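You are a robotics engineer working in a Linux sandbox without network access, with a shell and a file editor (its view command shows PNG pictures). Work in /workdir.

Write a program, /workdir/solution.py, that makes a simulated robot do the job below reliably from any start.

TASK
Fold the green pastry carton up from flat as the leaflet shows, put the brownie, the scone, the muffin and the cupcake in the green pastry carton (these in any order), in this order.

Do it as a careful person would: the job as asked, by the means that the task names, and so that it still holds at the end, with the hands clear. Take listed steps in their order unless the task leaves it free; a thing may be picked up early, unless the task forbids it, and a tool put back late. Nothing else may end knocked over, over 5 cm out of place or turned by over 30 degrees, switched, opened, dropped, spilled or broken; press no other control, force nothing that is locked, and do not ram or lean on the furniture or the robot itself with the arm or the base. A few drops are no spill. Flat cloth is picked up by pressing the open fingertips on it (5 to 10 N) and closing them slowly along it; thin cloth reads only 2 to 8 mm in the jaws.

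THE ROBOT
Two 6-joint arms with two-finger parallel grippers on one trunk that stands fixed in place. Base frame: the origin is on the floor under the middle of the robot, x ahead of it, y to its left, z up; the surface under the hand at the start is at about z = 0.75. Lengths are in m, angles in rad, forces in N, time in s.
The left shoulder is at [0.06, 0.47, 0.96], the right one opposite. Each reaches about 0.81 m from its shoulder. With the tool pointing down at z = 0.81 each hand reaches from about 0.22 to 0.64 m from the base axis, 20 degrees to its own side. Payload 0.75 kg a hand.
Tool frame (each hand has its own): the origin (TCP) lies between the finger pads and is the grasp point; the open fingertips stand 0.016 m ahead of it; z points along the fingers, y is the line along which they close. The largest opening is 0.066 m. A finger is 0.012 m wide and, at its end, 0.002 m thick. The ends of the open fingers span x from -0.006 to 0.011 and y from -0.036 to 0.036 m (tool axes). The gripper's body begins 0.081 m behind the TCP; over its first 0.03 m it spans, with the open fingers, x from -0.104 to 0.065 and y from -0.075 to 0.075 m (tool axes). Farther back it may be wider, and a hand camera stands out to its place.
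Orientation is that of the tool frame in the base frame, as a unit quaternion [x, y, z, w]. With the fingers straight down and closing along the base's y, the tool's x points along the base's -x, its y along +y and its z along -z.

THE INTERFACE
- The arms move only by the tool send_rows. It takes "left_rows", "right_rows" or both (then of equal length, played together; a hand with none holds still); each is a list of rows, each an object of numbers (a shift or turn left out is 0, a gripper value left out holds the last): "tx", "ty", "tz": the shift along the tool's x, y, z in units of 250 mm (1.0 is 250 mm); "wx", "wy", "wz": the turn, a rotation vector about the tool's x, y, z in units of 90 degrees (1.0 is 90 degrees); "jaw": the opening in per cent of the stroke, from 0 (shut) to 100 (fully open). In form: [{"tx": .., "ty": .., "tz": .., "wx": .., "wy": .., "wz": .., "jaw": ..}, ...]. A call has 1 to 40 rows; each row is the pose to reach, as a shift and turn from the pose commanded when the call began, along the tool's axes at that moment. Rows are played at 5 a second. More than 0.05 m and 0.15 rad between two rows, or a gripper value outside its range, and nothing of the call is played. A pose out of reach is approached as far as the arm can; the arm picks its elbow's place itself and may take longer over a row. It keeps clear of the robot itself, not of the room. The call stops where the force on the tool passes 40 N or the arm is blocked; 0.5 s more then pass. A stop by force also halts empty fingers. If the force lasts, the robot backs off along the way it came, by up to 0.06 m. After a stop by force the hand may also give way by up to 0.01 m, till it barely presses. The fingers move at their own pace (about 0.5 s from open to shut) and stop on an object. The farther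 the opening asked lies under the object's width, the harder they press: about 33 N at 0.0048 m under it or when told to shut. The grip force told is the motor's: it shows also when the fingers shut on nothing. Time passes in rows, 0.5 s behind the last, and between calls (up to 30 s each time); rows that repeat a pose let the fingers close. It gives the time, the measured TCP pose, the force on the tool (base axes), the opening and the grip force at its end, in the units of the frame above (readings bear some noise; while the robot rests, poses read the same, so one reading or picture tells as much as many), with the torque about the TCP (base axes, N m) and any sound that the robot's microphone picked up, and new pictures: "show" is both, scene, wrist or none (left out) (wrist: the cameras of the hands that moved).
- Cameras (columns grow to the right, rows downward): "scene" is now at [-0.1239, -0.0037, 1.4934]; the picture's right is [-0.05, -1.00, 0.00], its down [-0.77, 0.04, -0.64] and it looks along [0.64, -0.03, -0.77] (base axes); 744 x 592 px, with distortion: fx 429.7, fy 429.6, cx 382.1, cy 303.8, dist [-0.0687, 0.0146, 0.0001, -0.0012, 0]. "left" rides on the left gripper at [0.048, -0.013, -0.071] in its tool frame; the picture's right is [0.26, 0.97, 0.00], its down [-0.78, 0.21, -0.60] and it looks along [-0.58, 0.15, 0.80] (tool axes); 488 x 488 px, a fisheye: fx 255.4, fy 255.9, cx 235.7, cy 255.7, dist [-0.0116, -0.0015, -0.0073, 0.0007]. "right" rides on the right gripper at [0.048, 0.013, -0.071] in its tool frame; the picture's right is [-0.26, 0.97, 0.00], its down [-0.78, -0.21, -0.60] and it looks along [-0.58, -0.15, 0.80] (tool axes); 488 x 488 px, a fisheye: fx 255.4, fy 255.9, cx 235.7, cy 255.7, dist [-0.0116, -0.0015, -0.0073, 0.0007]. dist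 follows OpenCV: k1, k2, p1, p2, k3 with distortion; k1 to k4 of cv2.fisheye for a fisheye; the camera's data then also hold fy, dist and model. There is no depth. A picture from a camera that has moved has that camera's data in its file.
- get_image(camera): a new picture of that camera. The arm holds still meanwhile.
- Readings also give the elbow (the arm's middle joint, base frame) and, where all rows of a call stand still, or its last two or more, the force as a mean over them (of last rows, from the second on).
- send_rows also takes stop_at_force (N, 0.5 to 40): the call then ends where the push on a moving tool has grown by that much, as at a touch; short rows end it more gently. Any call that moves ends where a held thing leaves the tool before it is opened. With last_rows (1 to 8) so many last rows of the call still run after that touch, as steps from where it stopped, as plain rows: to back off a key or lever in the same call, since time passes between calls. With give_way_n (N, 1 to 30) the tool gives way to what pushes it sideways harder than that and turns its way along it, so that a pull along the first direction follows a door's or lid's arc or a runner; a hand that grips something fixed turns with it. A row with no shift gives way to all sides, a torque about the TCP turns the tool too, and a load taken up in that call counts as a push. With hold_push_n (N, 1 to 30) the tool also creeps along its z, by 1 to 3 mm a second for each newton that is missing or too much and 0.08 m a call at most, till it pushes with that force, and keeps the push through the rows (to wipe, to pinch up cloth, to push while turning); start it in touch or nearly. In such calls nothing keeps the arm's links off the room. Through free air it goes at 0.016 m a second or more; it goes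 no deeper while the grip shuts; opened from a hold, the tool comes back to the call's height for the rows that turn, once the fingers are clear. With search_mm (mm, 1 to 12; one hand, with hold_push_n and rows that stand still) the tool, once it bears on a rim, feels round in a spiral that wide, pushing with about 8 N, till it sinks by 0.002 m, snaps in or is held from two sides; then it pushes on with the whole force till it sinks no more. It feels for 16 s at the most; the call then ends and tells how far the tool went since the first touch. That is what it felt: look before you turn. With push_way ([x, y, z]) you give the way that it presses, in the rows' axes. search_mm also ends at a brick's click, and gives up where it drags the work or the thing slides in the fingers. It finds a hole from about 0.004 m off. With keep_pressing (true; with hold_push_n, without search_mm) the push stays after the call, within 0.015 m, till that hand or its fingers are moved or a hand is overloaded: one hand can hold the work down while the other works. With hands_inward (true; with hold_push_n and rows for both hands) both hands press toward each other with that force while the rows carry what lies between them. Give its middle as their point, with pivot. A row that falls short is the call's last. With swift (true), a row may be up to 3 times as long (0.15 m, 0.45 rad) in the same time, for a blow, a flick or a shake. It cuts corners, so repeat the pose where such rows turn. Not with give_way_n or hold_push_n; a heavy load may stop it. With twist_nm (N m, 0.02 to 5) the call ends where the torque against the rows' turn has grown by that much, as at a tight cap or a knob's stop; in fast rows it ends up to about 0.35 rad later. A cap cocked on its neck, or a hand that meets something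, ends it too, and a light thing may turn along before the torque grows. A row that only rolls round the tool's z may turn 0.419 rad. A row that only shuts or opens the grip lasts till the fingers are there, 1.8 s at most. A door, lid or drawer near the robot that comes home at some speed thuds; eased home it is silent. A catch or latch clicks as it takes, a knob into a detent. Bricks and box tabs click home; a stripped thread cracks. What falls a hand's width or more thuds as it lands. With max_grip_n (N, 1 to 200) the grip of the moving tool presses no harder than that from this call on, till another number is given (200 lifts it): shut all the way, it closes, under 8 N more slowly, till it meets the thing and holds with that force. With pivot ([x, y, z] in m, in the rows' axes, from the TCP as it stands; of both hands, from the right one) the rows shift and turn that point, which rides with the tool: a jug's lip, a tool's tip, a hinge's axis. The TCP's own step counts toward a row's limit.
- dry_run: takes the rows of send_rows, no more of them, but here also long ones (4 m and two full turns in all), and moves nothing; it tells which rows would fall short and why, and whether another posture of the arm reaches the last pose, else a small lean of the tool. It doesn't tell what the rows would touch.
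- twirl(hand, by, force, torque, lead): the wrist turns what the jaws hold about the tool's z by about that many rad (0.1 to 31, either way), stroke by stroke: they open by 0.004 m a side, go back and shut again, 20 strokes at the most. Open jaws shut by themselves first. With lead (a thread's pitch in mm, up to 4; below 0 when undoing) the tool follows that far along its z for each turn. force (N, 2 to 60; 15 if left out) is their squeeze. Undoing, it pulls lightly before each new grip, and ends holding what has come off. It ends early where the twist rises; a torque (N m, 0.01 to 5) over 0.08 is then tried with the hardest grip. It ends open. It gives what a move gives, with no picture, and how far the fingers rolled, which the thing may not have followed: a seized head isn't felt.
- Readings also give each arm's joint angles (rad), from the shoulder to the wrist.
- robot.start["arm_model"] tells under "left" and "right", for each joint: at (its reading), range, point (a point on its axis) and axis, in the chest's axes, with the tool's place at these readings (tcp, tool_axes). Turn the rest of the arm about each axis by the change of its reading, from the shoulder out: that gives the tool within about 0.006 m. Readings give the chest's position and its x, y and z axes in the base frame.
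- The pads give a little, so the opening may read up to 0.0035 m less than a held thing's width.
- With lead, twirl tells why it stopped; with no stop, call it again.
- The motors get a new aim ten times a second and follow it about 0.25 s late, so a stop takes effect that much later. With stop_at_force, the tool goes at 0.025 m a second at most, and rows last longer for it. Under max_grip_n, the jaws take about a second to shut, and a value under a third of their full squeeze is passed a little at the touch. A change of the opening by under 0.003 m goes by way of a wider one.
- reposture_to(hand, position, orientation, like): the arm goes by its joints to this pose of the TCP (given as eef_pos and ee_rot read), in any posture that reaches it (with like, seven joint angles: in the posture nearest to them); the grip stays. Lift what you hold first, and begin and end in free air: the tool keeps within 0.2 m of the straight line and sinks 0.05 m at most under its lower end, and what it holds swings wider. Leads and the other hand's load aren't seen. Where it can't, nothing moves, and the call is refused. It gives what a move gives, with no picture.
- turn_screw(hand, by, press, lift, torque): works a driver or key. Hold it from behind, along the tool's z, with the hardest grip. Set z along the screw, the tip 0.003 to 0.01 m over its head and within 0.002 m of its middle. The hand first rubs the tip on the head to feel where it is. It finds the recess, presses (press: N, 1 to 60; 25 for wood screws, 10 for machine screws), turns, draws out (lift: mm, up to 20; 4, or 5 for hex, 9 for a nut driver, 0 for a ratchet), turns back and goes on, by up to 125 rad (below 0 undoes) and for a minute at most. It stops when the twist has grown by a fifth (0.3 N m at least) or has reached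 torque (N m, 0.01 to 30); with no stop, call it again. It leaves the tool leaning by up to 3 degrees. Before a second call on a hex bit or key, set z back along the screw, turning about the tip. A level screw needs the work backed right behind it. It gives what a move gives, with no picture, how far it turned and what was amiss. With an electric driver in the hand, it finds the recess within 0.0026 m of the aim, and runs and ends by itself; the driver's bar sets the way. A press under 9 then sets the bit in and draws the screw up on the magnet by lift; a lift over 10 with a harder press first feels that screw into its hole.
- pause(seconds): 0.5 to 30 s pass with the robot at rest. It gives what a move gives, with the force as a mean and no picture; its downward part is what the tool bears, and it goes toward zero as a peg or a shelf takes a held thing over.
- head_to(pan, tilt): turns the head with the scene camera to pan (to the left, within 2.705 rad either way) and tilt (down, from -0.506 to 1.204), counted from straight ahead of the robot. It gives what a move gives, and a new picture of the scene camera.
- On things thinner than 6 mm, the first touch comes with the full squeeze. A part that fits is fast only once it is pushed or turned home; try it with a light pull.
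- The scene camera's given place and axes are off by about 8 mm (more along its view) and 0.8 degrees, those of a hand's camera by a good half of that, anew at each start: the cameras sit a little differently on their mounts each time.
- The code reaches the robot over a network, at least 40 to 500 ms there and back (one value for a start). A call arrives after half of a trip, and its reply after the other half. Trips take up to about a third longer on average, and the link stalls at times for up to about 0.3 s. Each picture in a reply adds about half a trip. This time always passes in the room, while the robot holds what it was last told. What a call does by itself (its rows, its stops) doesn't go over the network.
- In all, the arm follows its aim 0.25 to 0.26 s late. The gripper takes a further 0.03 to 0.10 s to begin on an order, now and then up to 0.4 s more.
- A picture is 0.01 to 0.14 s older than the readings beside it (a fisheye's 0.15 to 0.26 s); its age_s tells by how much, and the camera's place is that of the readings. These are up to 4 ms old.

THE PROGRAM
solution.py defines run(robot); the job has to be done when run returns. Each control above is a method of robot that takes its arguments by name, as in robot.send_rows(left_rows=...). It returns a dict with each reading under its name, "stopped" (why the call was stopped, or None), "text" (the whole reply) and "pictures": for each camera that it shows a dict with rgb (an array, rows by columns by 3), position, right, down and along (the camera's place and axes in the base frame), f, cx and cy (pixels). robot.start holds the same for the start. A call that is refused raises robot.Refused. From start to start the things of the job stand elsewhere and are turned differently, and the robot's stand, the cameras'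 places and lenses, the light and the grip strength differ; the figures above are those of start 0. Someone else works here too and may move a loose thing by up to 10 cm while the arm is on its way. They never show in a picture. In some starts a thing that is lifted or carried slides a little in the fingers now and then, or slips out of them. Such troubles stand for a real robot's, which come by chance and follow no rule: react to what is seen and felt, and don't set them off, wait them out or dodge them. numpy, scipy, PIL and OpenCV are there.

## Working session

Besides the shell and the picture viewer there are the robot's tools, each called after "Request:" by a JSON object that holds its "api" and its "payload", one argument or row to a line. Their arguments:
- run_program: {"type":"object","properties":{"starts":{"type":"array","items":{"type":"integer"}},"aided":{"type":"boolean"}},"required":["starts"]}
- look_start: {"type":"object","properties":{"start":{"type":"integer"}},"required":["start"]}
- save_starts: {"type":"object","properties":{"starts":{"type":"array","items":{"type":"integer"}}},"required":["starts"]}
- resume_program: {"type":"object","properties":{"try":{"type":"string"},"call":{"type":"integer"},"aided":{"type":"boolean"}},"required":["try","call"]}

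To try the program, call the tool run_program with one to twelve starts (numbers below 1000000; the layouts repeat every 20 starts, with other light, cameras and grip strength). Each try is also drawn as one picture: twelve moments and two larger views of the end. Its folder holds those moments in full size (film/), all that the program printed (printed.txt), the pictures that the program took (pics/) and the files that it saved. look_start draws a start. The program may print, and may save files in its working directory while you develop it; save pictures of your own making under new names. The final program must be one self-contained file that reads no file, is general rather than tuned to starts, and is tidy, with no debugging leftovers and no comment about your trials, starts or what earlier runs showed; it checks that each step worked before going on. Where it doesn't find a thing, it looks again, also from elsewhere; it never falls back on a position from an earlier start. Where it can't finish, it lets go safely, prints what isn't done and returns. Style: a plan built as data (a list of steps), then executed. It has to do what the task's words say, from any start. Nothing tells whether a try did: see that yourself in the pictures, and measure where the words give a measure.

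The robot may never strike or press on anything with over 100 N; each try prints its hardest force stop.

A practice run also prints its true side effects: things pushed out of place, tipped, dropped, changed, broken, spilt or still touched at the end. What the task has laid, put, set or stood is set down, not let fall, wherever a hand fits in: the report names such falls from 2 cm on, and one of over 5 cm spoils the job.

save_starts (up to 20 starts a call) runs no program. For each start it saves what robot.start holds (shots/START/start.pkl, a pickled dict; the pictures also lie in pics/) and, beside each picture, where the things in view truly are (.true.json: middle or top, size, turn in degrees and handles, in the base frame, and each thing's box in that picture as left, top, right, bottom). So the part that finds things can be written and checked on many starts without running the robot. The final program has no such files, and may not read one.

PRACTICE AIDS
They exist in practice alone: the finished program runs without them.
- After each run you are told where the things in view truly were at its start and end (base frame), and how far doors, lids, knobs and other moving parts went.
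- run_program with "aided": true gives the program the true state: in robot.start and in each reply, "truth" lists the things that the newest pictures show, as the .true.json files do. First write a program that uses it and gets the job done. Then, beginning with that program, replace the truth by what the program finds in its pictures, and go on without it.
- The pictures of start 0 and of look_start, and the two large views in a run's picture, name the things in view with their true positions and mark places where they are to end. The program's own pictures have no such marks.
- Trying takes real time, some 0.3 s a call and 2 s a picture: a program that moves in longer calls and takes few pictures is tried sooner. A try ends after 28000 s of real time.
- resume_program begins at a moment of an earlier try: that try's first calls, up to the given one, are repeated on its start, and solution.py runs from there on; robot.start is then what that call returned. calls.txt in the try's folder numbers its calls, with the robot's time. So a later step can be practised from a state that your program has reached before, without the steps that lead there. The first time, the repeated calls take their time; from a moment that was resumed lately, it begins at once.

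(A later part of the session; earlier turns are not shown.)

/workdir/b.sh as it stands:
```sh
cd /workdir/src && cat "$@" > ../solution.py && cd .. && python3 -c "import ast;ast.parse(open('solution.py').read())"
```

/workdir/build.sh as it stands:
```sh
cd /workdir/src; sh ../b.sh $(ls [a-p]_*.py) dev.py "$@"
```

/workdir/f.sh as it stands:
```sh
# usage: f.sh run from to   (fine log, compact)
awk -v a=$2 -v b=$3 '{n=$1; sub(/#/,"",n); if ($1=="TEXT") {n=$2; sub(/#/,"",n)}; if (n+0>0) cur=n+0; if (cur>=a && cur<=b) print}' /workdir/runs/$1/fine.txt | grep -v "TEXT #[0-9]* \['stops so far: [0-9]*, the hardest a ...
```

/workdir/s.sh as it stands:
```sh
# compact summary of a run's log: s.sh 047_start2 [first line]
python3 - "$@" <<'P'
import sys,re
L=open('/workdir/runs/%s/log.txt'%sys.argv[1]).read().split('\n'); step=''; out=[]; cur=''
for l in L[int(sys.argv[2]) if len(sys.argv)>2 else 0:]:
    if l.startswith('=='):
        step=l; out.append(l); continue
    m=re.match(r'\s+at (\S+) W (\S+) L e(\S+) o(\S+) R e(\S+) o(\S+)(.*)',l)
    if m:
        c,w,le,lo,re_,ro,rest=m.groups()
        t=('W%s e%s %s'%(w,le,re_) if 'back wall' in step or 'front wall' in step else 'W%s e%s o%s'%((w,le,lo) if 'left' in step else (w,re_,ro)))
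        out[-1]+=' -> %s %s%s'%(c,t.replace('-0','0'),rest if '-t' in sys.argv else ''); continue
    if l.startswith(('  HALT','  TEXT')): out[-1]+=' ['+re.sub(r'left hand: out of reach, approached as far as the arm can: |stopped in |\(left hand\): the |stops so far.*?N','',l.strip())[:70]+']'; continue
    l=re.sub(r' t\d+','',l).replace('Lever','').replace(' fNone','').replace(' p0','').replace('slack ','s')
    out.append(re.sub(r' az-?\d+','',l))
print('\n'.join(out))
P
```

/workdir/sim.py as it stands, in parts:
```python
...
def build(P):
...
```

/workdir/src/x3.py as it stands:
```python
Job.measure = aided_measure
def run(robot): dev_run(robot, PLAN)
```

Request:
{"api": "run_program", "payload": {
  "starts": [2,8,0,10],
  "aided": true
}}

```text
start 2: the program ran to its end; ended at 350 s after 158 calls; force stops 0; side effects: none; picture: runs/047_start2/film.png
truly, at the start (base frame, m): green pastry carton middle [0.285, 0.171, 0.751], turned -86.0 degrees; brownie middle [0.352, -0.206, 0.767], turned -102.0 degrees; green pastry carton inside top [0.289, 0.171, 0.752], turned -86.0 degrees; scone middle [0.264, -0.187, 0.77], turned -92.0 degrees; muffin middle [0.284, -0.099, 0.776], turned -87.0 degrees; cupcake middle [0.372, -0.118, 0.78], turned -97.0 degrees; green pastry carton right back ear middle [0.374, 0.052, 0.751], turned to 0.0 degrees (shut 90.0, open 0.0); green pastry carton right outer wall middle [0.294, 0.049, 0.751], turned to 0.0 degrees (shut 90.0, open 0.0); green pastry carton back wall middle [0.367, 0.177, 0.751], turned to 0.0 degrees (shut 90.0, open 0.0); green pastry carton right wall top middle [0.296, 0.026, 0.751], turned to 0.0 degrees (shut 90.0, open 0.0); green pastry carton right inner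 wall middle [0.297, 0.003, 0.751], turned to 0.0 degrees (shut 90.0, open 0.0); steel platter middle [0.318, -0.153, 0.755], turned -102.0 degrees; green pastry carton right front ear middle [0.214, 0.04, 0.751], turned to 0.0 degrees (shut 90.0, open 0.0); green pastry carton front wall middle [0.203, 0.164, 0.751], turned to 0.0 degrees (shut 90.0, open 0.0); open cake box middle [0.528, 0.155, 0.784], turned -94.0 degrees; order card middle [0.5, 0.0, 0.75], turned -88.0 degrees
truly, at the end (base frame, m): green pastry carton middle [0.274, 0.159, 0.751], turned -106.0 degrees; brownie middle [0.352, -0.206, 0.767], turned -102.0 degrees; green pastry carton inside top [0.278, 0.158, 0.752], turned -106.0 degrees; scone middle [0.264, -0.187, 0.77], turned -92.0 degrees; muffin middle [0.284, -0.099, 0.776], turned -87.0 degrees; cupcake middle [0.372, -0.118, 0.78], turned -97.0 degrees; green pastry carton back wall middle [0.347, 0.138, 0.766], turned to 45.0 degrees (shut 90.0, open 0.0); green pastry carton right back ear middle [0.305, 0.024, 0.773], turned to 27.7 degrees (shut 90.0, open 0.0); green pastry carton right outer wall middle [0.241, 0.041, 0.751], turned to 0.3 degrees (shut 90.0, open 0.0); green pastry carton front wall middle [0.195, 0.181, 0.751], turned to 0.4 degrees (shut 90.0, open 0.0); green pastry carton left back ear middle [0.38, 0.258, 0.765], turned to -0.0 degrees (shut 90.0, open 0.0); green pastry carton right wall top middle [0.234, 0.019, 0.751], turned to 0.2 degrees (shut 90.0, open 0.0); green pastry carton left outer wall middle [0.307, 0.276, 0.751], turned to 0.4 degrees (shut 90.0, open 0.0); green pastry carton right inner wall middle [0.228, -0.003, 0.751], turned to -0.1 degrees (shut 90.0, open 0.0); green pastry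 carton left wall top middle [0.313, 0.298, 0.751], turned to 0.5 degrees (shut 90.0, open 0.0); green pastry carton right front ear middle [0.163, 0.061, 0.751], turned to 0.2 degrees (shut 90.0, open 0.0)
truly, parts that move: green pastry carton right back ear turns from 90 (shut) to 0 (open) degrees: 0 at the start, 0 to 59.5 on the way, 27.7 at the end; green pastry carton right outer wall turns from 90 (shut) to 0 (open) degrees: 0 at the start, 0 to 1.6 on the way, 0.3 at the end; green pastry carton back wall turns from 90 (shut) to 0 (open) degrees: 0 at the start, 0 to 92 on the way, 45 at the end; green pastry carton right wall top turns from 90 (shut) to 0 (open) degrees: 0 at the start, 0 to 0.6 on the way, 0.2 at the end; green pastry carton right inner wall turns from 90 (shut) to 0 (open) degrees: 0 at the start, -0.1 to 0 on the way, -0.1 at the end; green pastry carton right front ear turns from 90 (shut) to 0 (open) degrees: 0 at the start, 0 to 1.5 on the way, 0.2 at the end; green pastry carton front wall turns from 90 (shut) to 0 (open) degrees: 0 at the start, 0 to 0.4 on the way, 0.4 at the end; green pastry carton left back ear turns from 90 (shut) to 0 (open) degrees: 0 at the start, 0 to 0 on the way, -0 at the end

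start 8: the program ran to its end; ended at 916 s after 368 calls; force stops 5, the hardest at 46 N; side effects: none; picture: runs/047_start8/film.png
truly, at the start (base frame, m): green pastry carton middle [0.44, 0.225, 0.751], turned -85.0 degrees; brownie middle [0.459, -0.153, 0.767], turned -88.0 degrees; green pastry carton inside top [0.444, 0.225, 0.752], turned -85.0 degrees; scone middle [0.369, -0.155, 0.77], turned -78.0 degrees; muffin middle [0.366, -0.065, 0.776], turned -73.0 degrees; cupcake middle [0.456, -0.063, 0.78], turned -83.0 degrees; green pastry carton front wall middle [0.358, 0.218, 0.751], turned to 0.0 degrees (shut 90.0, open 0.0); green pastry carton right front ear middle [0.37, 0.094, 0.751], turned to 0.0 degrees (shut 90.0, open 0.0); green pastry carton right outer wall middle [0.45, 0.103, 0.751], turned to 0.0 degrees (shut 90.0, open 0.0); green pastry carton right wall top middle [0.452, 0.08, 0.751], turned to 0.0 degrees (shut 90.0, open 0.0); green pastry carton right inner wall middle [0.453, 0.057, 0.751], turned to 0.0 degrees (shut 90.0, open 0.0); steel platter middle [0.413, -0.109, 0.755], turned -88.0 degrees; green pastry carton back wall middle [0.522, 0.231, 0.751], turned to 0.0 degrees (shut 90.0, open 0.0); green pastry carton right back ear middle [0.53, 0.107, 0.751], turned to 0.0 degrees (shut 90.0, open 0.0); green pastry carton left front ear middle [0.35, 0.343, 0.751], turned to 0.0 degrees (shut 90.0, open 0.0); green pastry carton left outer wall middle [0.431, 0.346, 0.751], turned to 0.0 degrees (shut 90.0, open 0.0)
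truly, at the end (base frame, m): green pastry carton middle [0.419, 0.22, 0.751], turned -92.0 degrees; brownie middle [0.457, -0.162, 0.767], turned -89.0 degrees; green pastry carton inside top [0.423, 0.219, 0.752], turned -92.0 degrees; scone middle [0.367, -0.163, 0.77], turned -80.0 degrees; muffin middle [0.366, -0.074, 0.776], turned -74.0 degrees; cupcake middle [0.455, -0.072, 0.78], turned -84.0 degrees; green pastry carton right inner wall middle [0.415, 0.102, 0.804], turned to 71.5 degrees (shut 90.0, open 0.0); green pastry carton right wall top middle [0.415, 0.091, 0.786], turned to 2.8 degrees (shut 90.0, open 0.0); green pastry carton right front ear middle [0.379, 0.119, 0.773], turned to 83.3 degrees (shut 90.0, open 0.0); green pastry carton right outer wall middle [0.415, 0.106, 0.768], turned to 51.5 degrees (shut 90.0, open 0.0); green pastry carton front wall middle [0.356, 0.222, 0.772], turned to 84.5 degrees (shut 90.0, open 0.0); green pastry carton back wall middle [0.482, 0.217, 0.772], turned to 85.6 degrees (shut 90.0, open 0.0); green pastry carton left front ear middle [0.385, 0.327, 0.773], turned to 71.9 degrees (shut 90.0, open 0.0); green pastry carton left back ear middle [0.46, 0.323, 0.772], turned to 77.1 degrees (shut 90.0, open 0.0); order card middle [0.6, 0.05, 0.75], turned -88.0 degrees; green pastry carton left outer wall middle [0.424, 0.341, 0.751], turned to 0.0 degrees (shut 90.0, open 0.0)
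truly, parts that move: green pastry carton front wall turns from 90 (shut) to 0 (open) degrees: 0 at the start, 0 to 154.7 on the way, 84.5 at the end; green pastry carton right front ear turns from 90 (shut) to 0 (open) degrees: 0 at the start, -29 to 134.8 on the way, 83.3 at the end; green pastry carton right outer wall turns from 90 (shut) to 0 (open) degrees: 0 at the start, -0.1 to 104.4 on the way, 51.5 at the end; green pastry carton right wall top turns from 90 (shut) to 0 (open) degrees: 0 at the start, -0.1 to 15.1 on the way, 2.8 at the end; green pastry carton right inner wall turns from 90 (shut) to 0 (open) degrees: 0 at the start, -0.1 to 135.6 on the way, 71.5 at the end; green pastry carton back wall turns from 90 (shut) to 0 (open) degrees: 0 at the start, 0 to 150.8 on the way, 85.6 at the end; green pastry carton right back ear turns from 90 (shut) to 0 (open) degrees: 0 at the start, -24.2 to 143.2 on the way, 84.2 at the end; green pastry carton left front ear turns from 90 (shut) to 0 (open) degrees: 0 at the start, -28.7 to 136.7 on the way, 71.9 at the end

start 0: the program ran to its end; ended at 991 s after 386 calls; force stops 5, the hardest at 48 N; side effects: none; picture: runs/047_start0/film.png
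truly, at the start (base frame, m): green pastry carton middle [0.287, 0.125, 0.751], turned -83.0 degrees; brownie middle [0.363, -0.296, 0.767], turned -105.0 degrees; green pastry carton inside top [0.291, 0.126, 0.752], turned -83.0 degrees; scone middle [0.276, -0.274, 0.77], turned -95.0 degrees; muffin middle [0.299, -0.187, 0.776], turned -90.0 degrees; cupcake middle [0.386, -0.209, 0.78], turned -100.0 degrees; sponge middle [0.53, -0.32, 0.766]; green pastry carton right outer wall middle [0.303, 0.004, 0.751], turned to 0.0 degrees (shut 90.0, open 0.0); green pastry carton right wall top middle [0.306, -0.019, 0.751], turned to 0.0 degrees (shut 90.0, open 0.0); green pastry carton right inner wall middle [0.308, -0.041, 0.751], turned to 0.0 degrees (shut 90.0, open 0.0); green pastry carton right front ear middle [0.223, -0.008, 0.751], turned to 0.0 degrees (shut 90.0, open 0.0); green pastry carton right back ear middle [0.383, 0.012, 0.751], turned to 0.0 degrees (shut 90.0, open 0.0); green pastry carton front wall middle [0.206, 0.115, 0.751], turned to 0.0 degrees (shut 90.0, open 0.0); green pastry carton back wall middle [0.369, 0.136, 0.751], turned to 0.0 degrees (shut 90.0, open 0.0); marker pen middle [0.53, -0.22, 0.759], turned -2.0 degrees; steel platter middle [0.331, -0.242, 0.755], turned -105.0 degrees
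truly, at the end (base frame, m): green pastry carton middle [0.329, 0.196, 0.751], turned -81.0 degrees; brownie middle [0.363, -0.296, 0.767], turned -105.0 degrees; green pastry carton inside top [0.333, 0.197, 0.752], turned -81.0 degrees; scone middle [0.276, -0.274, 0.77], turned -95.0 degrees; muffin middle [0.299, -0.187, 0.776], turned -90.0 degrees; cupcake middle [0.386, -0.209, 0.78], turned -100.0 degrees; green pastry carton right inner wall middle [0.345, 0.087, 0.802], turned to 74.5 degrees (shut 90.0, open 0.0); green pastry carton right wall top middle [0.348, 0.072, 0.788], turned to 13.1 degrees (shut 90.0, open 0.0); green pastry carton right front ear middle [0.308, 0.091, 0.772], turned to 85.0 degrees (shut 90.0, open 0.0); green pastry carton right outer wall middle [0.346, 0.084, 0.768], turned to 54.8 degrees (shut 90.0, open 0.0); green pastry carton front wall middle [0.267, 0.187, 0.772], turned to 85.8 degrees (shut 90.0, open 0.0); green pastry carton back wall middle [0.39, 0.205, 0.772], turned to 86.5 degrees (shut 90.0, open 0.0); order card middle [0.5, 0.05, 0.75], turned -88.0 degrees; green pastry carton left front ear middle [0.276, 0.294, 0.772], turned to 75.5 degrees (shut 90.0, open 0.0); green pastry carton left back ear middle [0.349, 0.306, 0.772], turned to 74.3 degrees (shut 90.0, open 0.0); open cake box middle [0.528, 0.205, 0.784], turned -94.0 degrees
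truly, parts that move: green pastry carton right outer wall turns from 90 (shut) to 0 (open) degrees: 0 at the start, -0.8 to 106.7 on the way, 54.8 at the end; green pastry carton right wall top turns from 90 (shut) to 0 (open) degrees: 0 at the start, -0.2 to 20.2 on the way, 13.1 at the end; green pastry carton right inner wall turns from 90 (shut) to 0 (open) degrees: 0 at the start, -0.2 to 139.6 on the way, 74.5 at the end; green pastry carton right front ear turns from 90 (shut) to 0 (open) degrees: 0 at the start, -29 to 147.3 on the way, 85 at the end; green pastry carton right back ear turns from 90 (shut) to 0 (open) degrees: 0 at the start, -31.6 to 143.7 on the way, 85.4 at the end; green pastry carton front wall turns from 90 (shut) to 0 (open) degrees: 0 at the start, 0 to 154.8 on the way, 85.8 at the end; green pastry carton back wall turns from 90 (shut) to 0 (open) degrees: 0 at the start, 0 to 153.4 on the way, 86.5 at the end; green pastry carton left outer wall turns from 90 (shut) to 0 (open) degrees: 0 at the start, -6.5 to 8.2 on the way, 0.1 at the end

start 10: the program ran to its end; ended at 245 s after 104 calls; force stops 0; side effects: none; picture: runs/047_start10/film.png
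truly, at the start (base frame, m): green pastry carton middle [0.421, 0.205, 0.751], turned -113.0 degrees; brownie middle [0.466, -0.23, 0.767], turned -99.0 degrees; green pastry carton inside top [0.425, 0.204, 0.752], turned -113.0 degrees; scone middle [0.377, -0.216, 0.77], turned -89.0 degrees; muffin middle [0.392, -0.127, 0.776], turned -84.0 degrees; cupcake middle [0.48, -0.142, 0.78], turned -94.0 degrees; green pastry carton right front ear middle [0.298, 0.123, 0.751], turned to 0.0 degrees (shut 90.0, open 0.0); steel platter middle [0.429, -0.179, 0.755], turned -99.0 degrees; green pastry carton right outer wall middle [0.373, 0.093, 0.751], turned to 0.0 degrees (shut 90.0, open 0.0); green pastry carton right wall top middle [0.363, 0.072, 0.751], turned to 0.0 degrees (shut 90.0, open 0.0); green pastry carton right inner wall middle [0.354, 0.051, 0.751], turned to 0.0 degrees (shut 90.0, open 0.0); green pastry carton front wall middle [0.346, 0.238, 0.751], turned to 0.0 degrees (shut 90.0, open 0.0); green pastry carton right back ear middle [0.445, 0.059, 0.751], turned to 0.0 degrees (shut 90.0, open 0.0); green pastry carton back wall middle [0.496, 0.173, 0.751], turned to 0.0 degrees (shut 90.0, open 0.0); marker pen middle [0.63, -0.27, 0.759], turned -2.0 degrees; ink pad middle [0.599, -0.155, 0.757], turned -90.0 degrees
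truly, at the end (base frame, m): green pastry carton middle [0.431, 0.211, 0.751], turned -119.0 degrees; brownie middle [0.466, -0.23, 0.767], turned -99.0 degrees; green pastry carton inside top [0.435, 0.209, 0.752], turned -119.0 degrees; scone middle [0.377, -0.216, 0.77], turned -89.0 degrees; muffin middle [0.392, -0.127, 0.776], turned -84.0 degrees; cupcake middle [0.48, -0.142, 0.78], turned -94.0 degrees; green pastry carton back wall middle [0.503, 0.171, 0.751], turned to 0.7 degrees (shut 90.0, open 0.0); green pastry carton right back ear middle [0.442, 0.063, 0.757], turned to 13.0 degrees (shut 90.0, open 0.0); green pastry carton right outer wall middle [0.373, 0.104, 0.751], turned to -0.0 degrees (shut 90.0, open 0.0); green pastry carton right wall top middle [0.361, 0.083, 0.751], turned to 1.2 degrees (shut 90.0, open 0.0); green pastry carton front wall middle [0.359, 0.25, 0.751], turned to 0.1 degrees (shut 90.0, open 0.0); green pastry carton right inner wall middle [0.35, 0.063, 0.751], turned to -0.0 degrees (shut 90.0, open 0.0); open cake box middle [0.628, 0.155, 0.784], turned -94.0 degrees; green pastry carton left outer wall middle [0.49, 0.318, 0.751], turned to 0.1 degrees (shut 90.0, open 0.0); green pastry carton left back ear middle [0.562, 0.281, 0.751], turned to -0.0 degrees (shut 90.0, open 0.0); green pastry carton right front ear middle [0.301, 0.14, 0.751], turned to 0.4 degrees (shut 90.0, open 0.0)
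truly, parts that move: green pastry carton right front ear turns from 90 (shut) to 0 (open) degrees: 0 at the start, 0 to 0.4 on the way, 0.4 at the end; green pastry carton right outer wall turns from 90 (shut) to 0 (open) degrees: 0 at the start, 0 to 0.3 on the way, -0 at the end; green pastry carton right wall top turns from 90 (shut) to 0 (open) degrees: 0 at the start, 0 to 1.2 on the way, 1.2 at the end; green pastry carton right inner wall turns from 90 (shut) to 0 (open) degrees: 0 at the start, 0 to 0 on the way, -0 at the end; green pastry carton front wall turns from 90 (shut) to 0 (open) degrees: 0 at the start, 0 to 0.1 on the way, 0.1 at the end; green pastry carton right back ear turns from 90 (shut) to 0 (open) degrees: 0 at the start, 0 to 39.3 on the way, 13 at the end; green pastry carton back wall turns from 90 (shut) to 0 (open) degrees: 0 at the start, 0 to 0.8 on the way, 0.7 at the end; green pastry carton left front ear turns from 90 (shut) to 0 (open) degrees: 0 at the start, 0 to 0 on the way, 0 at the end
```

```bash
cd /workdir
for s in 2 10; do echo "--- $s"; sh s.sh 047_start$s; done
```

```text
--- 2
== find the flat carton #0 t0 real 0
  cal [ 0.  -0.6  0.7 -3.2  1.4 -2. ] [ 6.4  1.9 -6. ] carton 272.6 166.8 3.0 true 284.6 170.6 4.3 room 423 369 -43 -12
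== raise the back wall #13 t31 real 47 -> 273,167,3 W0/0 e0/? 0/0
 #14 (77,-98 gap5 a0 r40) s41 -> 275,171,1 W0/0 e0/? 9/0
 #21 (77,-98 gap5 a9 r40) s46 -> 285,180,-5 W0/0 e0/? 20/0
 #29 (61,-120 gap21 a11 r35) s27 -> 282,181,-5 W10/0 e0/? 26/1
 #36 (61,-119 gap21 a23 r35) s32 -> 276,183,-4 W18/0 e0/? 29/1
 #43 (61,0 gap22 a18 r34 f125) s25 -> 263,186,-6 W26/0 e0/? 29/1
 #51 (61,0 gap24 a26 r34 f129) s14 [TEXT #57 ["left hand out of reach, approached as far as the arm can: r] [HALT out of reach] -> 233,198,-14 W30/0 e0/? 28/0
 #61 Drag(261,162,-14 ) s9 -> 264,157,-15 W29/0 e0/? 28/0
 #65 (61,0 gap25 a29 r34 f131) s14 [TEXT #71 ["left hand out of reach, approached as far as the arm can: r] [HALT out of reach] -> 253,157,-15 W45/0 e0/? 28/0
 #75 Drag(265,161,-15 ) s29 -> 262,159,-15 W45/0 e0/? 28/0
 #79 (61,0 gap32 a45 r34 f144) s5 [TEXT #84 ["left hand out of reach, approached as far as the arm can: r] [HALT out of reach] -> 257,158,-16 W45/0 e0/? 28/0
 #88 Drag(265,162,-16 ) s33 -> 259,159,-16 W45/0 e0/? 28/0
 #92 (61,0 gap32 a45 r34 f144) s2 [TEXT #97 ["left hand out of reach, approached as far as the arm can: r] [HALT out of reach] -> 259,158,-16 W45/0 e0/? 28/0
 #101 (61,0 gap32 a45 r34 f144) s2 [TEXT #106 ["left hand out of reach, approached as far as the arm can: ] [HALT out of reach] -> 256,157,-16 W45/0 e0/? 28/0
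 #110 Drag(268,161,-16 ) s31 -> 261,159,-16 W45/0 e0/? 28/0
 #114 (61,0 gap32 a45 r34 f144) s5 [TEXT #119 ["left hand out of reach, approached as far as the arm can: ] [HALT out of reach] -> 259,157,-16 W45/0 e0/? 28/0
 #123 (61,0 gap32 a45 r34 f144) s2 [TEXT #128 ["left hand out of reach, approached as far as the arm can: ] [HALT out of reach] -> 258,157,-16 W45/0 e0/? 28/0
 #132 Drag(266,161,-16 ) s34 -> 259,157,-16 W45/0 e0/? 28/0
 #136 (61,0 gap32 a45 r34 f144) s3 [TEXT #141 ["left hand out of reach, approached as far as the arm can: ] [HALT out of reach] -> 256,157,-16 W45/0 e0/? 28/0
 #145 Drag(268,161,-16 ) s32 -> 265,157,-17 W45/0 e0/? 28/0
 #149 (61,0 gap32 a45 r34 f144) s8 [TEXT #154 ["left hand out of reach, approached as far as the arm can: ] [HALT out of reach] -> 262,155,-17 W45/0 e0/? 28/0
FAILED Unfinished('the flap does not stay up')
end #158 real 486

--- 10
== find the flat carton #0 t0 real 0
  cal [ 0.   0.3 -0.9 -2.8  1.7 -1.3] [0.6 0.5 3.5] carton 416.2 195.5 -24.3 true 421.0 205.4 -23.4 room 538 433 -83 -6
== raise the back wall #13 t30 real 46 -> 416,195,-24 W0/0 e0/? 0/0
 #14 (77,-98 gap5 a0 r40) s26 -> 418,197,-25 W0/0 e0/? 7/0
 #21 (77,-98 gap5 a7 r40) s27 -> 429,200,-30 W0/0 e0/? 16/0
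 #29 (61,-121 gap21 a9 r35 p14) s36 -> 428,202,-30 W1/0 e0/? 13/0
 #35 (61,-121 gap21 a8 r35 p14) s37 -> 426,204,-30 W1/0 e0/? 13/0
 #41 (61,-121 gap21 a8 r35 p14) s40 -> 425,204,-30 W1/0 e0/? 13/0
 #48 (61,-121 gap21 a8 r35 p14) s41 -> 425,205,-30 W1/0 e0/? 13/0
 #54 (61,-121 gap21 a8 r35 p14) s42 -> 425,205,-30 W1/0 e0/? 13/0
 #61 (61,-121 gap21 a8 r35 p14) s42 -> 424,206,-30 W1/0 e0/? 13/0
 #67 (61,-121 gap21 a8 r35 p14) s43 -> 426,203,-30 W0/0 e0/? 13/0
 #73 (61,-121 gap21 a7 r35 p14) s39 -> 425,203,-30 W1/0 e0/? 13/0
 #79 (61,-121 gap21 a8 r35 p14) s40 -> 423,203,-30 W0/0 e0/? 13/0
 #85 (61,-121 gap21 a7 r35 p14) s42 -> 424,202,-30 W0/0 e0/? 13/0
 #91 (61,-121 gap21 a7 r35 p14) s40 -> 425,201,-30 W1/0 e0/? 13/0
 #97 (61,-121 gap21 a8 r35 p14) s39 -> 426,201,-30 W1/0 e0/? 13/0
FAILED Unfinished('the flap does not stay up')
end #104 real 346
```

```bash
cd /workdir; for s in 0 8; do echo "--- $s"; sh s.sh 047_start$s; done
```

```text
--- 0
== find the flat carton #0 t0 real 0
  cal [ 0.  -0.3  0.6  2.3 -2.7  2.2] [-3.6 -0.9 -2.6] carton 298.0 132.0 7.8 true 287.4 125.2 7.1 room 452 446 -126 9
== raise the back wall #13 t33 real 47 -> 298,132,8 W0/0 e0/? 0/0
 #14 (77,98 gap5 a0 r40) s69 -> 302,130,10 W0/0 e17/? 0/0
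 #21 (61,121 gap21 a9 r35) s20 -> 300,129,10 W12/0 e16/? 0/0
 #28 (61,121 gap21 a20 r35) s18 -> 286,129,8 W17/0 e18/? 0/0
 #35 (61,0 gap22 a17 r34 f125) s18 -> 272,127,9 W21/0 e17/? 0/1
 #43 (61,0 gap22 a21 r34 f126) s3 -> 257,124,11 W23/0 e17/? 0/0
 #51 Drag(301,124,11 ) s13 -> 304,121,12 W23/0 e17/? 0/0
 #55 (61,0 gap23 a23 r34 f128) s27 -> 290,117,13 W29/0 e17/? 0/0
 #63 (61,0 gap25 a29 r34 f131) s18 [HALT row 3 force on the tool passed i] -> 275,112,15 W31/0 e17/? 0/0
 #73 (61,0 gap26 a31 r34 f132) s2 -> 259,105,16 W59/0 e15/? 0/1
 #82 Carry(315,89,0 1) s73 -> 298,88,-1 W59/0 e15/? 0/?
 #87 (61,0 gap40 a59 r34 f156) s10 -> 294,88,-1 W78/0 e-8/? -12/1
 #96 (61,0 gap45 a78 r34 f163) s2 -> 280,86,-1 W83/0 e-8/? -12/1
 #104 Carry(320,90,0 1) s88 -> 318,90,-0 W83/0 e-8/? -12/?
 #109 (61,0 gap45 a83 r34 f165) s26 -> 309,88,-1 W86/1 e-12/? -14/?
== raise the front wall #117 t300 real 431 -> 309,88,-1 W86/1 e-12/0 -14/0
 #118 Carry(349,96,0 1) s64 -> 347,92,-0 W86/1 e-12/0 -14/0
 #123 (-77,98 gap5 a0 r40) s31 -> 350,95,2 W86/0 e-12/17 -14/0
 #130 (-61,120 gap21 a9 r35) s19 [HALT row 2 force on the tool passed i] -> 351,95,2 W86/12 e-12/18 -14/0
 #140 (-61,0 gap21 a12 r34 f123) s23 -> 352,95,2 W86/22 e-12/18 -14/0
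 #148 (-61,0 gap23 a22 r34 f127) s26 [HALT row 2 force on the tool passed i] -> 356,95,2 W86/29 e-12/18 ?/0
 #159 (-61,0 gap25 a29 r34 f131) s32 -> 364,94,-0 W86/60 e-12/16 ?/0
 #169 (-61,0 gap41 a60 r34 f158) s9 [HALT row 5 force on the tool passed i] -> 373,92,-1 W86/65 e-12/6 ?/0
 #179 Carry(337,92,0 -1) s47 -> 347,91,-0 W85/65 e-11/6 ?/0
 #184 (-61,0 gap44 a65 r34 f162) s23 -> 357,93,1 W85/81 e-11/-3 ?/-10
 #193 (-61,0 gap45 a81 r34 f164) s11 -> 363,93,2 W85/86 e-11/-7 ?/-12
== fold in the left back ear #201 t494 real 756 -> 363,93,2 W85/86 e-11/-7 o1/0/1
 #202 Carry(319,93,0 1) s9 -> 322,95,-0 W86/86 e-11/-7 o1/0/1
 #207 EarSweep s28 -> 325,93,1 W70/85 e76/-7 o0/0/1
== fold in the left front ear #213 t526 real 815
 #213 Carry(357,93,0 -1) s7 -> 357,95,0 W71/86 e76/-7 o0/0/1
 #218 EarSweep s28 -> 356,90,1 W71/74 e76/78 o1/0/1
== fold in the right back ear #224 t557 real 869 -> 356,90,1 W71/74 e-10/-12 o0/0/0
 #225 Carry(320,94,0 1) s6 -> 321,94,-1 W87/75 e-10/-12 o0/0/0
 #230 EarSweep s31 -> 324,98,-1 W69/75 e75/-12 o1/0/0
== fold in the right front ear #236 t594 real 930
 #236 Carry(360,98,0 -1) s2 -> 361,100,-0 W69/86 e75/-12 o0/0/0
 #241 EarSweep s32 -> 358,105,-9 W70/76 e75/80 o0/0/0
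== crease the right inner wall #247 t629 real 989
 #247 Carry(338,145,0 -1) s37 -> 339,143,0 W70/86 e75/80 o0/0/0
 #252 (0,-148 gap21 a-0 r36) s29 -> 339,144,-0 W71/86 e75/80 o0/1/1
 #257 (0,-148 gap21 a3 r36) s30 [HALT row 3 held thing left the tool;] -> 340,147,0 W74/86 e75/80 o0/1/0
 #264 (0,-148 gap21 a1 r36) s30 -> 342,151,1 W78/86 e75/80 o0/1/1
 #269 (0,-148 gap21 a2 r36) s33 -> 345,161,0 W80/86 e72/80 o0/2/19
 #276 (0,-148 gap22 a21 r28 f152) s40 -> 346,166,1 W79/86 e70/80 o0/3/20
 #282 (0,-148 gap22 a22 r28 f152) s44 -> 350,181,0 W79/86 e68/80 o0/3/25
 #289 (0,-148 gap24 a27 r28 f152) s47 [HALT row 3 held thing left the tool;] -> 352,210,1 W79/86 e62/80 o0/1/40
 #299 (0,-148 gap29 a41 r17 f152) s67 [HALT row 6 held thing left the tool;] -> 359,219,-2 W79/86 e71/80 o0/4/74
== raise the right end wall #309 t791 real 1205
 #309 (0,-101 gap7 a0 r36) s50 -> 360,223,-2 W78/85 e73/80 o15/4/74
 #317 (0,-101 gap15 a15 r34 f103) s50 -> 359,227,-2 W77/82 e75/80 o27/4/74
 #325 (0,-101 gap19 a27 r34 f104) s50 -> 359,234,-2 W77/82 e75/80 o28/4/74
 #331 (0,-101 gap19 a28 r34 f104) s50 -> 359,235,-2 W77/80 e75/80 o28/3/74
 #337 (0,-101 gap19 a28 r34 f104) s49 -> 360,240,-2 W77/80 e75/80 o27/4/74
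 #343 (0,-101 gap19 a27 r34 f104) s50 -> 359,243,-2 W70/70 e76/80 o56/3/59
== stand the back wall upright #352 t900 real 1365
 #352 Carry(323,223,0 1) s2 -> 326,222,-1 W86/70 e74/76 85/80
== stand the front wall upright #357 t914 real 1384
 #357 (-61,0 gap22 a70 r6 f91) s9 -> 328,221,-1 W86/86 e74/76 85/84
== roll the right end over and lock it #364 t933 real 1405
 #364 RollOver s70 -> 340,185,9 W85/85 e82/82 o41/12/73
 #378 RollOver s65 [HALT row 10 force on the tool passed] -> 338,203,9 W86/86 e85/85 o55/13/74
FAILED Unfinished('the flap does not stay up')
end #386 real 1477

--- 8
== find the flat carton #0 t0 real 0
  cal [ 0.  -0.9  0.9 -2.5 -0.5  1.6] [1.6 1.6 0.5] carton 436.2 217.7 3.6 true 440.0 224.8 4.6 room 538 420 -20 -6
== raise the back wall #13 t32 real 46 -> 436,218,4 W0/0 e0/? 0/?
 #14 Drag(424,190,4 ) s88 -> 433,198,3 W0/0 e0/? 0/0
 #18 (77,98 gap5 a0 r40) s12 -> 439,193,6 W0/0 e17/? 0/0
 #25 Drag(411,193,6 ) s83 -> 414,193,6 W0/0 e17/? 0/0
 #29 (61,121 gap21 a9 r35) s14 -> 412,194,6 W9/0 e18/? 0/0
 #36 (61,120 gap21 a19 r35) s15 -> 411,194,6 W20/0 e18/? 0/0
 #43 (61,0 gap22 a20 r34 f126) s6 -> 393,192,6 W22/0 e18/? 0/?
 #51 (61,0 gap23 a22 r34 f127) s25 -> 370,189,8 W26/0 e18/? 0/0
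 #59 (61,0 gap24 a26 r34 f129) s48 [HALT row 1 force on the tool passed i] -> 358,185,10 W32/0 e18/? 0/0
 #70 (61,0 gap26 a32 r34 f133) s58 -> 353,183,10 W60/0 e14/? -1/1
 #79 (61,0 gap41 a60 r34 f158) s59 [HALT row 5 force on the tool passed i] -> 344,181,12 W64/0 e8/? -1/1
 #89 Carry(372,197,0 1) s99 -> 360,196,-1 W64/0 e8/? -1/1
 #94 (61,0 gap44 a64 r34 f162) s38 -> 355,196,-0 W79/0 e-2/? -2/1
 #103 (61,0 gap45 a79 r34 f164) s38 -> 349,196,-1 W83/0 e-2/? -5/0
 #111 (61,0 gap45 a83 r34 f165) s37 -> 339,195,-1 W86/0 e-3/? -8/0
== raise the front wall #119 t288 real 424 -> 339,195,-1 W86/0 e-3/0 -8/0
 #120 Carry(383,191,0 1) s111 -> 383,191,-1 W86/0 e-3/0 -8/0
 #125 (-77,98 gap5 a0 r40) s22 -> 387,195,2 W86/0 e-3/19 -8/0
 #132 Carry(399,183,0 1) s71 -> 400,183,-1 W86/0 e-3/19 -8/0
 #137 (-61,120 gap21 a10 r35) s16 -> 400,183,-1 W86/17 e-3/20 -8/0
 #144 (-61,0 gap22 a17 r34 f125) s13 -> 401,182,-1 W86/29 e-3/20 -8/0
 #152 (-61,0 gap25 a29 r34 f131) s17 -> 408,182,-1 W84/63 e-3/9 -8/-1
 #162 (-61,0 gap43 a63 r34 f162) s42 -> 416,183,-1 W84/79 e-3/-7 -8/-12
 #171 (-61,0 gap45 a79 r34 f164) s38 -> 423,183,1 W84/84 e-3/-8 -8/-13
== fold in the left back ear #179 t433 real 661 -> 423,183,1 W84/84 e-3/-8 o0/0/1
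 #180 EarSweep s15 -> 426,180,1 W68/84 e79/-8 o0/0/1
== fold in the left front ear #186 t453 real 699
 #186 EarSweep s44 -> 418,164,-6 W70/78 e78/74 o1/0/1
== fold in the right back ear #192 t472 real 730 -> 418,164,-5 W70/78 e-7/-13 o1/1/0
 #193 EarSweep s28 -> 420,168,-5 W68/78 e75/-13 o1/1/0
== fold in the right front ear #199 t493 real 774
 #199 EarSweep s31 [HALT row 12 held thing left the tool;] -> 420,176,-13 W69/80 e75/74 o0/1/0
== crease the right inner wall #207 t512 real 809
 #207 Carry(420,204,0 -1) s99 -> 421,200,-1 W69/85 e75/74 o0/1/0
 #212 (0,-148 gap21 a1 r36) s21 [HALT row 20 held thing left the tool;] -> 422,199,-1 W71/85 e75/74 o0/1/1
 #219 (0,-148 gap21 a3 r36) s20 -> 423,203,-1 W72/85 e75/74 o0/0/0
 #224 (0,-148 gap21 a0 r36) s24 -> 425,207,-1 W74/85 e75/74 o0/1/1
 #229 (0,-148 gap21 a2 r36) s28 -> 430,214,-4 W84/85 e75/74 o0/1/17
 #236 (0,-148 gap21 a18 r28 f152) s35 -> 434,219,-5 W86/85 e75/74 o0/2/21
 #243 (0,-148 gap22 a23 r28 f152) s42 [HALT row 1 held thing left the tool;] -> 443,241,-9 W86/85 e75/74 o0/1/24
 #253 (0,-148 gap23 a24 r28 f152) s62 [HALT row 3 held thing left the tool;] -> 444,249,-10 W86/84 e75/73 o0/3/55
 #263 (0,-148 gap32 a57 r17 f152) s77 [HALT row 10 force on the tool passed] -> 448,254,-11 W86/84 e66/58 o0/3/54
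 #270 (0,-148 gap32 a57 r17 f152) s80 -> 449,260,-11 W86/83 e70/68 o0/3/71
== raise the right end wall #278 t687 real 1100
 #278 (0,-101 gap7 a0 r36) s80 -> 454,260,-14 W80/77 e74/71 o13/3/71
 #286 Carry(466,204,0 -1) s71 -> 466,202,-1 W80/85 e74/71 o12/3/71
 #291 (0,-101 gap15 a12 r34 f103) s29 -> 467,206,-1 W78/78 e75/74 o23/3/71
 #299 (0,-101 gap17 a23 r34 f104) s34 -> 466,211,-1 W78/77 e75/74 o24/3/71
 #305 (0,-101 gap18 a24 r34 f104) s38 -> 466,215,-1 W78/77 e75/74 o24/3/71
 #311 (0,-101 gap18 a24 r34 f104) s41 -> 465,219,-0 W77/76 e75/74 o33/3/71
 #318 (0,-101 gap21 a33 r34 f105) s46 -> 465,220,-0 W73/72 e76/75 o52/3/63
== stand the back wall upright #326 t806 real 1268
 #326 Carry(409,196,0 -1) s103 -> 412,194,-1 W73/84 e77/72 76/82
 #331 (61,0 gap22 a73 r6 f91) s29 -> 408,194,-1 W85/84 e77/72 83/82
== stand the front wall upright #338 t841 real 1315
 #338 (-61,0 gap22 a84 r6 f91) s44 -> 411,193,-1 W85/84 e77/72 83/82
 #345 (-61,0 gap22 a84 r6 f99) s46 -> 413,193,-1 W85/84 e77/72 83/82
== roll the right end over and lock it #352 t877 real 1361
 #352 RollOver s42 [HALT row 10 force on the tool passed] -> 415,207,-1 W86/84 e84/83 o52/3/72
 #360 RollOver s59 [HALT row 16 force on the tool passed] -> 415,213,-3 W86/84 e84/83 o52/3/72
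FAILED Unfinished('the flap does not stay up')
end #368 real 1412
```

```bash
cd /workdir; F="s/ L e.* c/ c/"; sh f.sh 047_start0 38 41 | sed "$F"; sh f.sh 047_start0 46 49 | sed "$F"; sh f.sh 047_start8 46 49 | sed "$F";  sh f.sh 047_start8 54 57 | sed "$F"; sh f.sh 047_start8 62 67 | sed "$F"; echo; sh f.sh 047_start0 143 146 | sed "$F"; sh f.sh 047_start8 147 150 | sed "$F"
```

```text
 #38 n14 t101 [41.4 1.2 1] [103.3 0.8 4.8] w62.0 g5 F1,-2,20 W 17/-0 c0,0,0
 #39 n3 t103 [42 1.2 1.3] [99.6 2.1 15] w59.2 g5 F6,-2,17 W 32/-0 c0,0,0
 #40 n3 t105 [44 2.2 1.3] [94 5.6 22.8] w54.5 g8 F9,-3,17 W 45/-0 c-1,-1,0
 #41 n3 t107 [42.8 4.4 1.9] [82.6 8.8 26.3] w46.9 g8 F8,-0,23 W 42/0 c-13,1,1
 #46 n14 t121 [39.9 1.1 0.8] [102.5 1 4.6] w62.7 g6 F2,-2,18 W 21/0 c0,0,0
 #47 n3 t123 [42.9 0.5 2.2] [98.5 2 15.7] w57.3 g8 F3,3,16 W 37/0 c0,-0,0
 #48 n3 t125 [42.7 2.1 1.8] [87.9 5.8 21.3] w49.4 g7 F9,-2,17 W 45/0 c-8,0,2
 #49 n3 t127 [43.8 2.6 2.3] [82.5 7.5 25.8] w45.5 g3 F11,-4,26 W 51/0 c-12,-1,3
 #46 n14 t125 [41.4 1.4 1.5] [101.3 1.5 5.2] w60.0 g6 F2,-3,20 W 20/0 c1,0,-0
 #47 n3 t127 [42.7 1.1 2.6] [98.3 2.4 16.2] w57.3 g7 F9,-4,15 W 36/0 c1,0,-0
 #48 n3 t128 [41.7 1.5 2.3] [88.2 4.7 22.9] w51.0 g0 F12,-2,13 W 46/0 c-5,0,1
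 #49 n3 t130 [42.5 3.2 2.4] [79.9 7.7 26] w44.4 g4 F13,-5,16 W 46/0 c-12,0,1
 #54 n14 t144 [40.4 1.9 0.9] [100 1.8 4.3] w59.7 g8 F4,-3,19 W 22/0 c1,-0,0
 #55 n3 t145 [42 2.5 1.6] [95.3 3.8 14.7] w54.9 g10 F6,0,16 W 37/0 c-0,-0,0
 #56 n3 t147 [42.3 2.3 2.3] [85.4 5.2 21.2] w47.1 g5 F12,-4,14 W 48/0 c-7,-1,1
 #57 n3 t149 [41.7 3.2 2.7] [76.1 6.8 24.4] w40.8 g8 F12,-4,16 W 54/0 c-15,-1,3
 #62 n14 t163 [37.9 -0.6 2.1] [98.1 -0.8 5.3] w60.3 g4 F2,-2,19 W 26/0 c0,0,-0
 #63 n3 t165 [40.3 0.9 1.2] [93.3 2.3 13.9] w54.6 g7 F5,-0,15 W 43/0 c-1,0,-0
 #64 n3 t167 [41.8 0.8 1.7] [84.3 4.1 20.2] w46.5 g6 F11,-4,14 W 56/0 c-5,-0,1
 #65 n3 t169 [41.1 2.2 1.7] [76.3 6.4 23.7] w41.7 g0 F10,0,20 W 65/0 c-9,-1,2
 TEXT #66 ['stopped in row 1 (left hand): the force on the tool passed its limit at 40 N (the readings are from after the stop); the commanded pose is
 #66 n14 t170 [38.5 1.9 1.6] [76.7 6.3 25.4] w45.3 g0 F-3,1,4 W 32/0 c-12,-1,2
 HALT stopped in row 1 (left hand): the force on the tool passed i
 #67 n4 t172 [43.2 -2.7 12.9] [97.8 5.1 47.4] w65.1 g0 F-1,-0,-6 W 32/0 c-12,-2,2

 #143 n14 t361 [-100.4 -1.5 4.8] [-41.6 -0.8 1] w58.9 g6 F-3,6,20 W 86/13 c-0,0,-0
 #144 n3 t362 [-98 -1.5 15.1] [-41.7 -2.1 1.9] w57.8 g3 F-6,3,22 W 86/26 c-0,0,-0
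 #145 n3 t364 [-93 -0.7 24.2] [-41.7 -2.6 2.4] w55.8 g4 F-11,4,25 W 86/40 c-0,0,-0
 #146 n3 t366 [-87.8 -0.2 30] [-41.6 -2.5 2.7] w53.8 g2 F-12,4,27 W 86/51 c-0,0,-0
 #147 n14 t359 [-102.4 0 5.2] [-40.7 0.4 1.5] w61.8 g8 F-4,4,20 W 86/17 c-0,-0,0
 #148 n3 t361 [-98.8 -0.6 16.5] [-40.6 -0.7 2] w60.0 g6 F-8,3,23 W 86/34 c-0,-0,0
 #149 n3 t363 [-93.4 0.6 25.2] [-41.3 -0.6 2.1] w57.0 g2 F-10,2,28 W 86/49 c0,0,0
 #150 n3 t365 [-85.9 0.4 31.4] [-40.5 -1.1 2.8] w53.7 g2 F-13,2,28 W 86/62 c0,0,0
```

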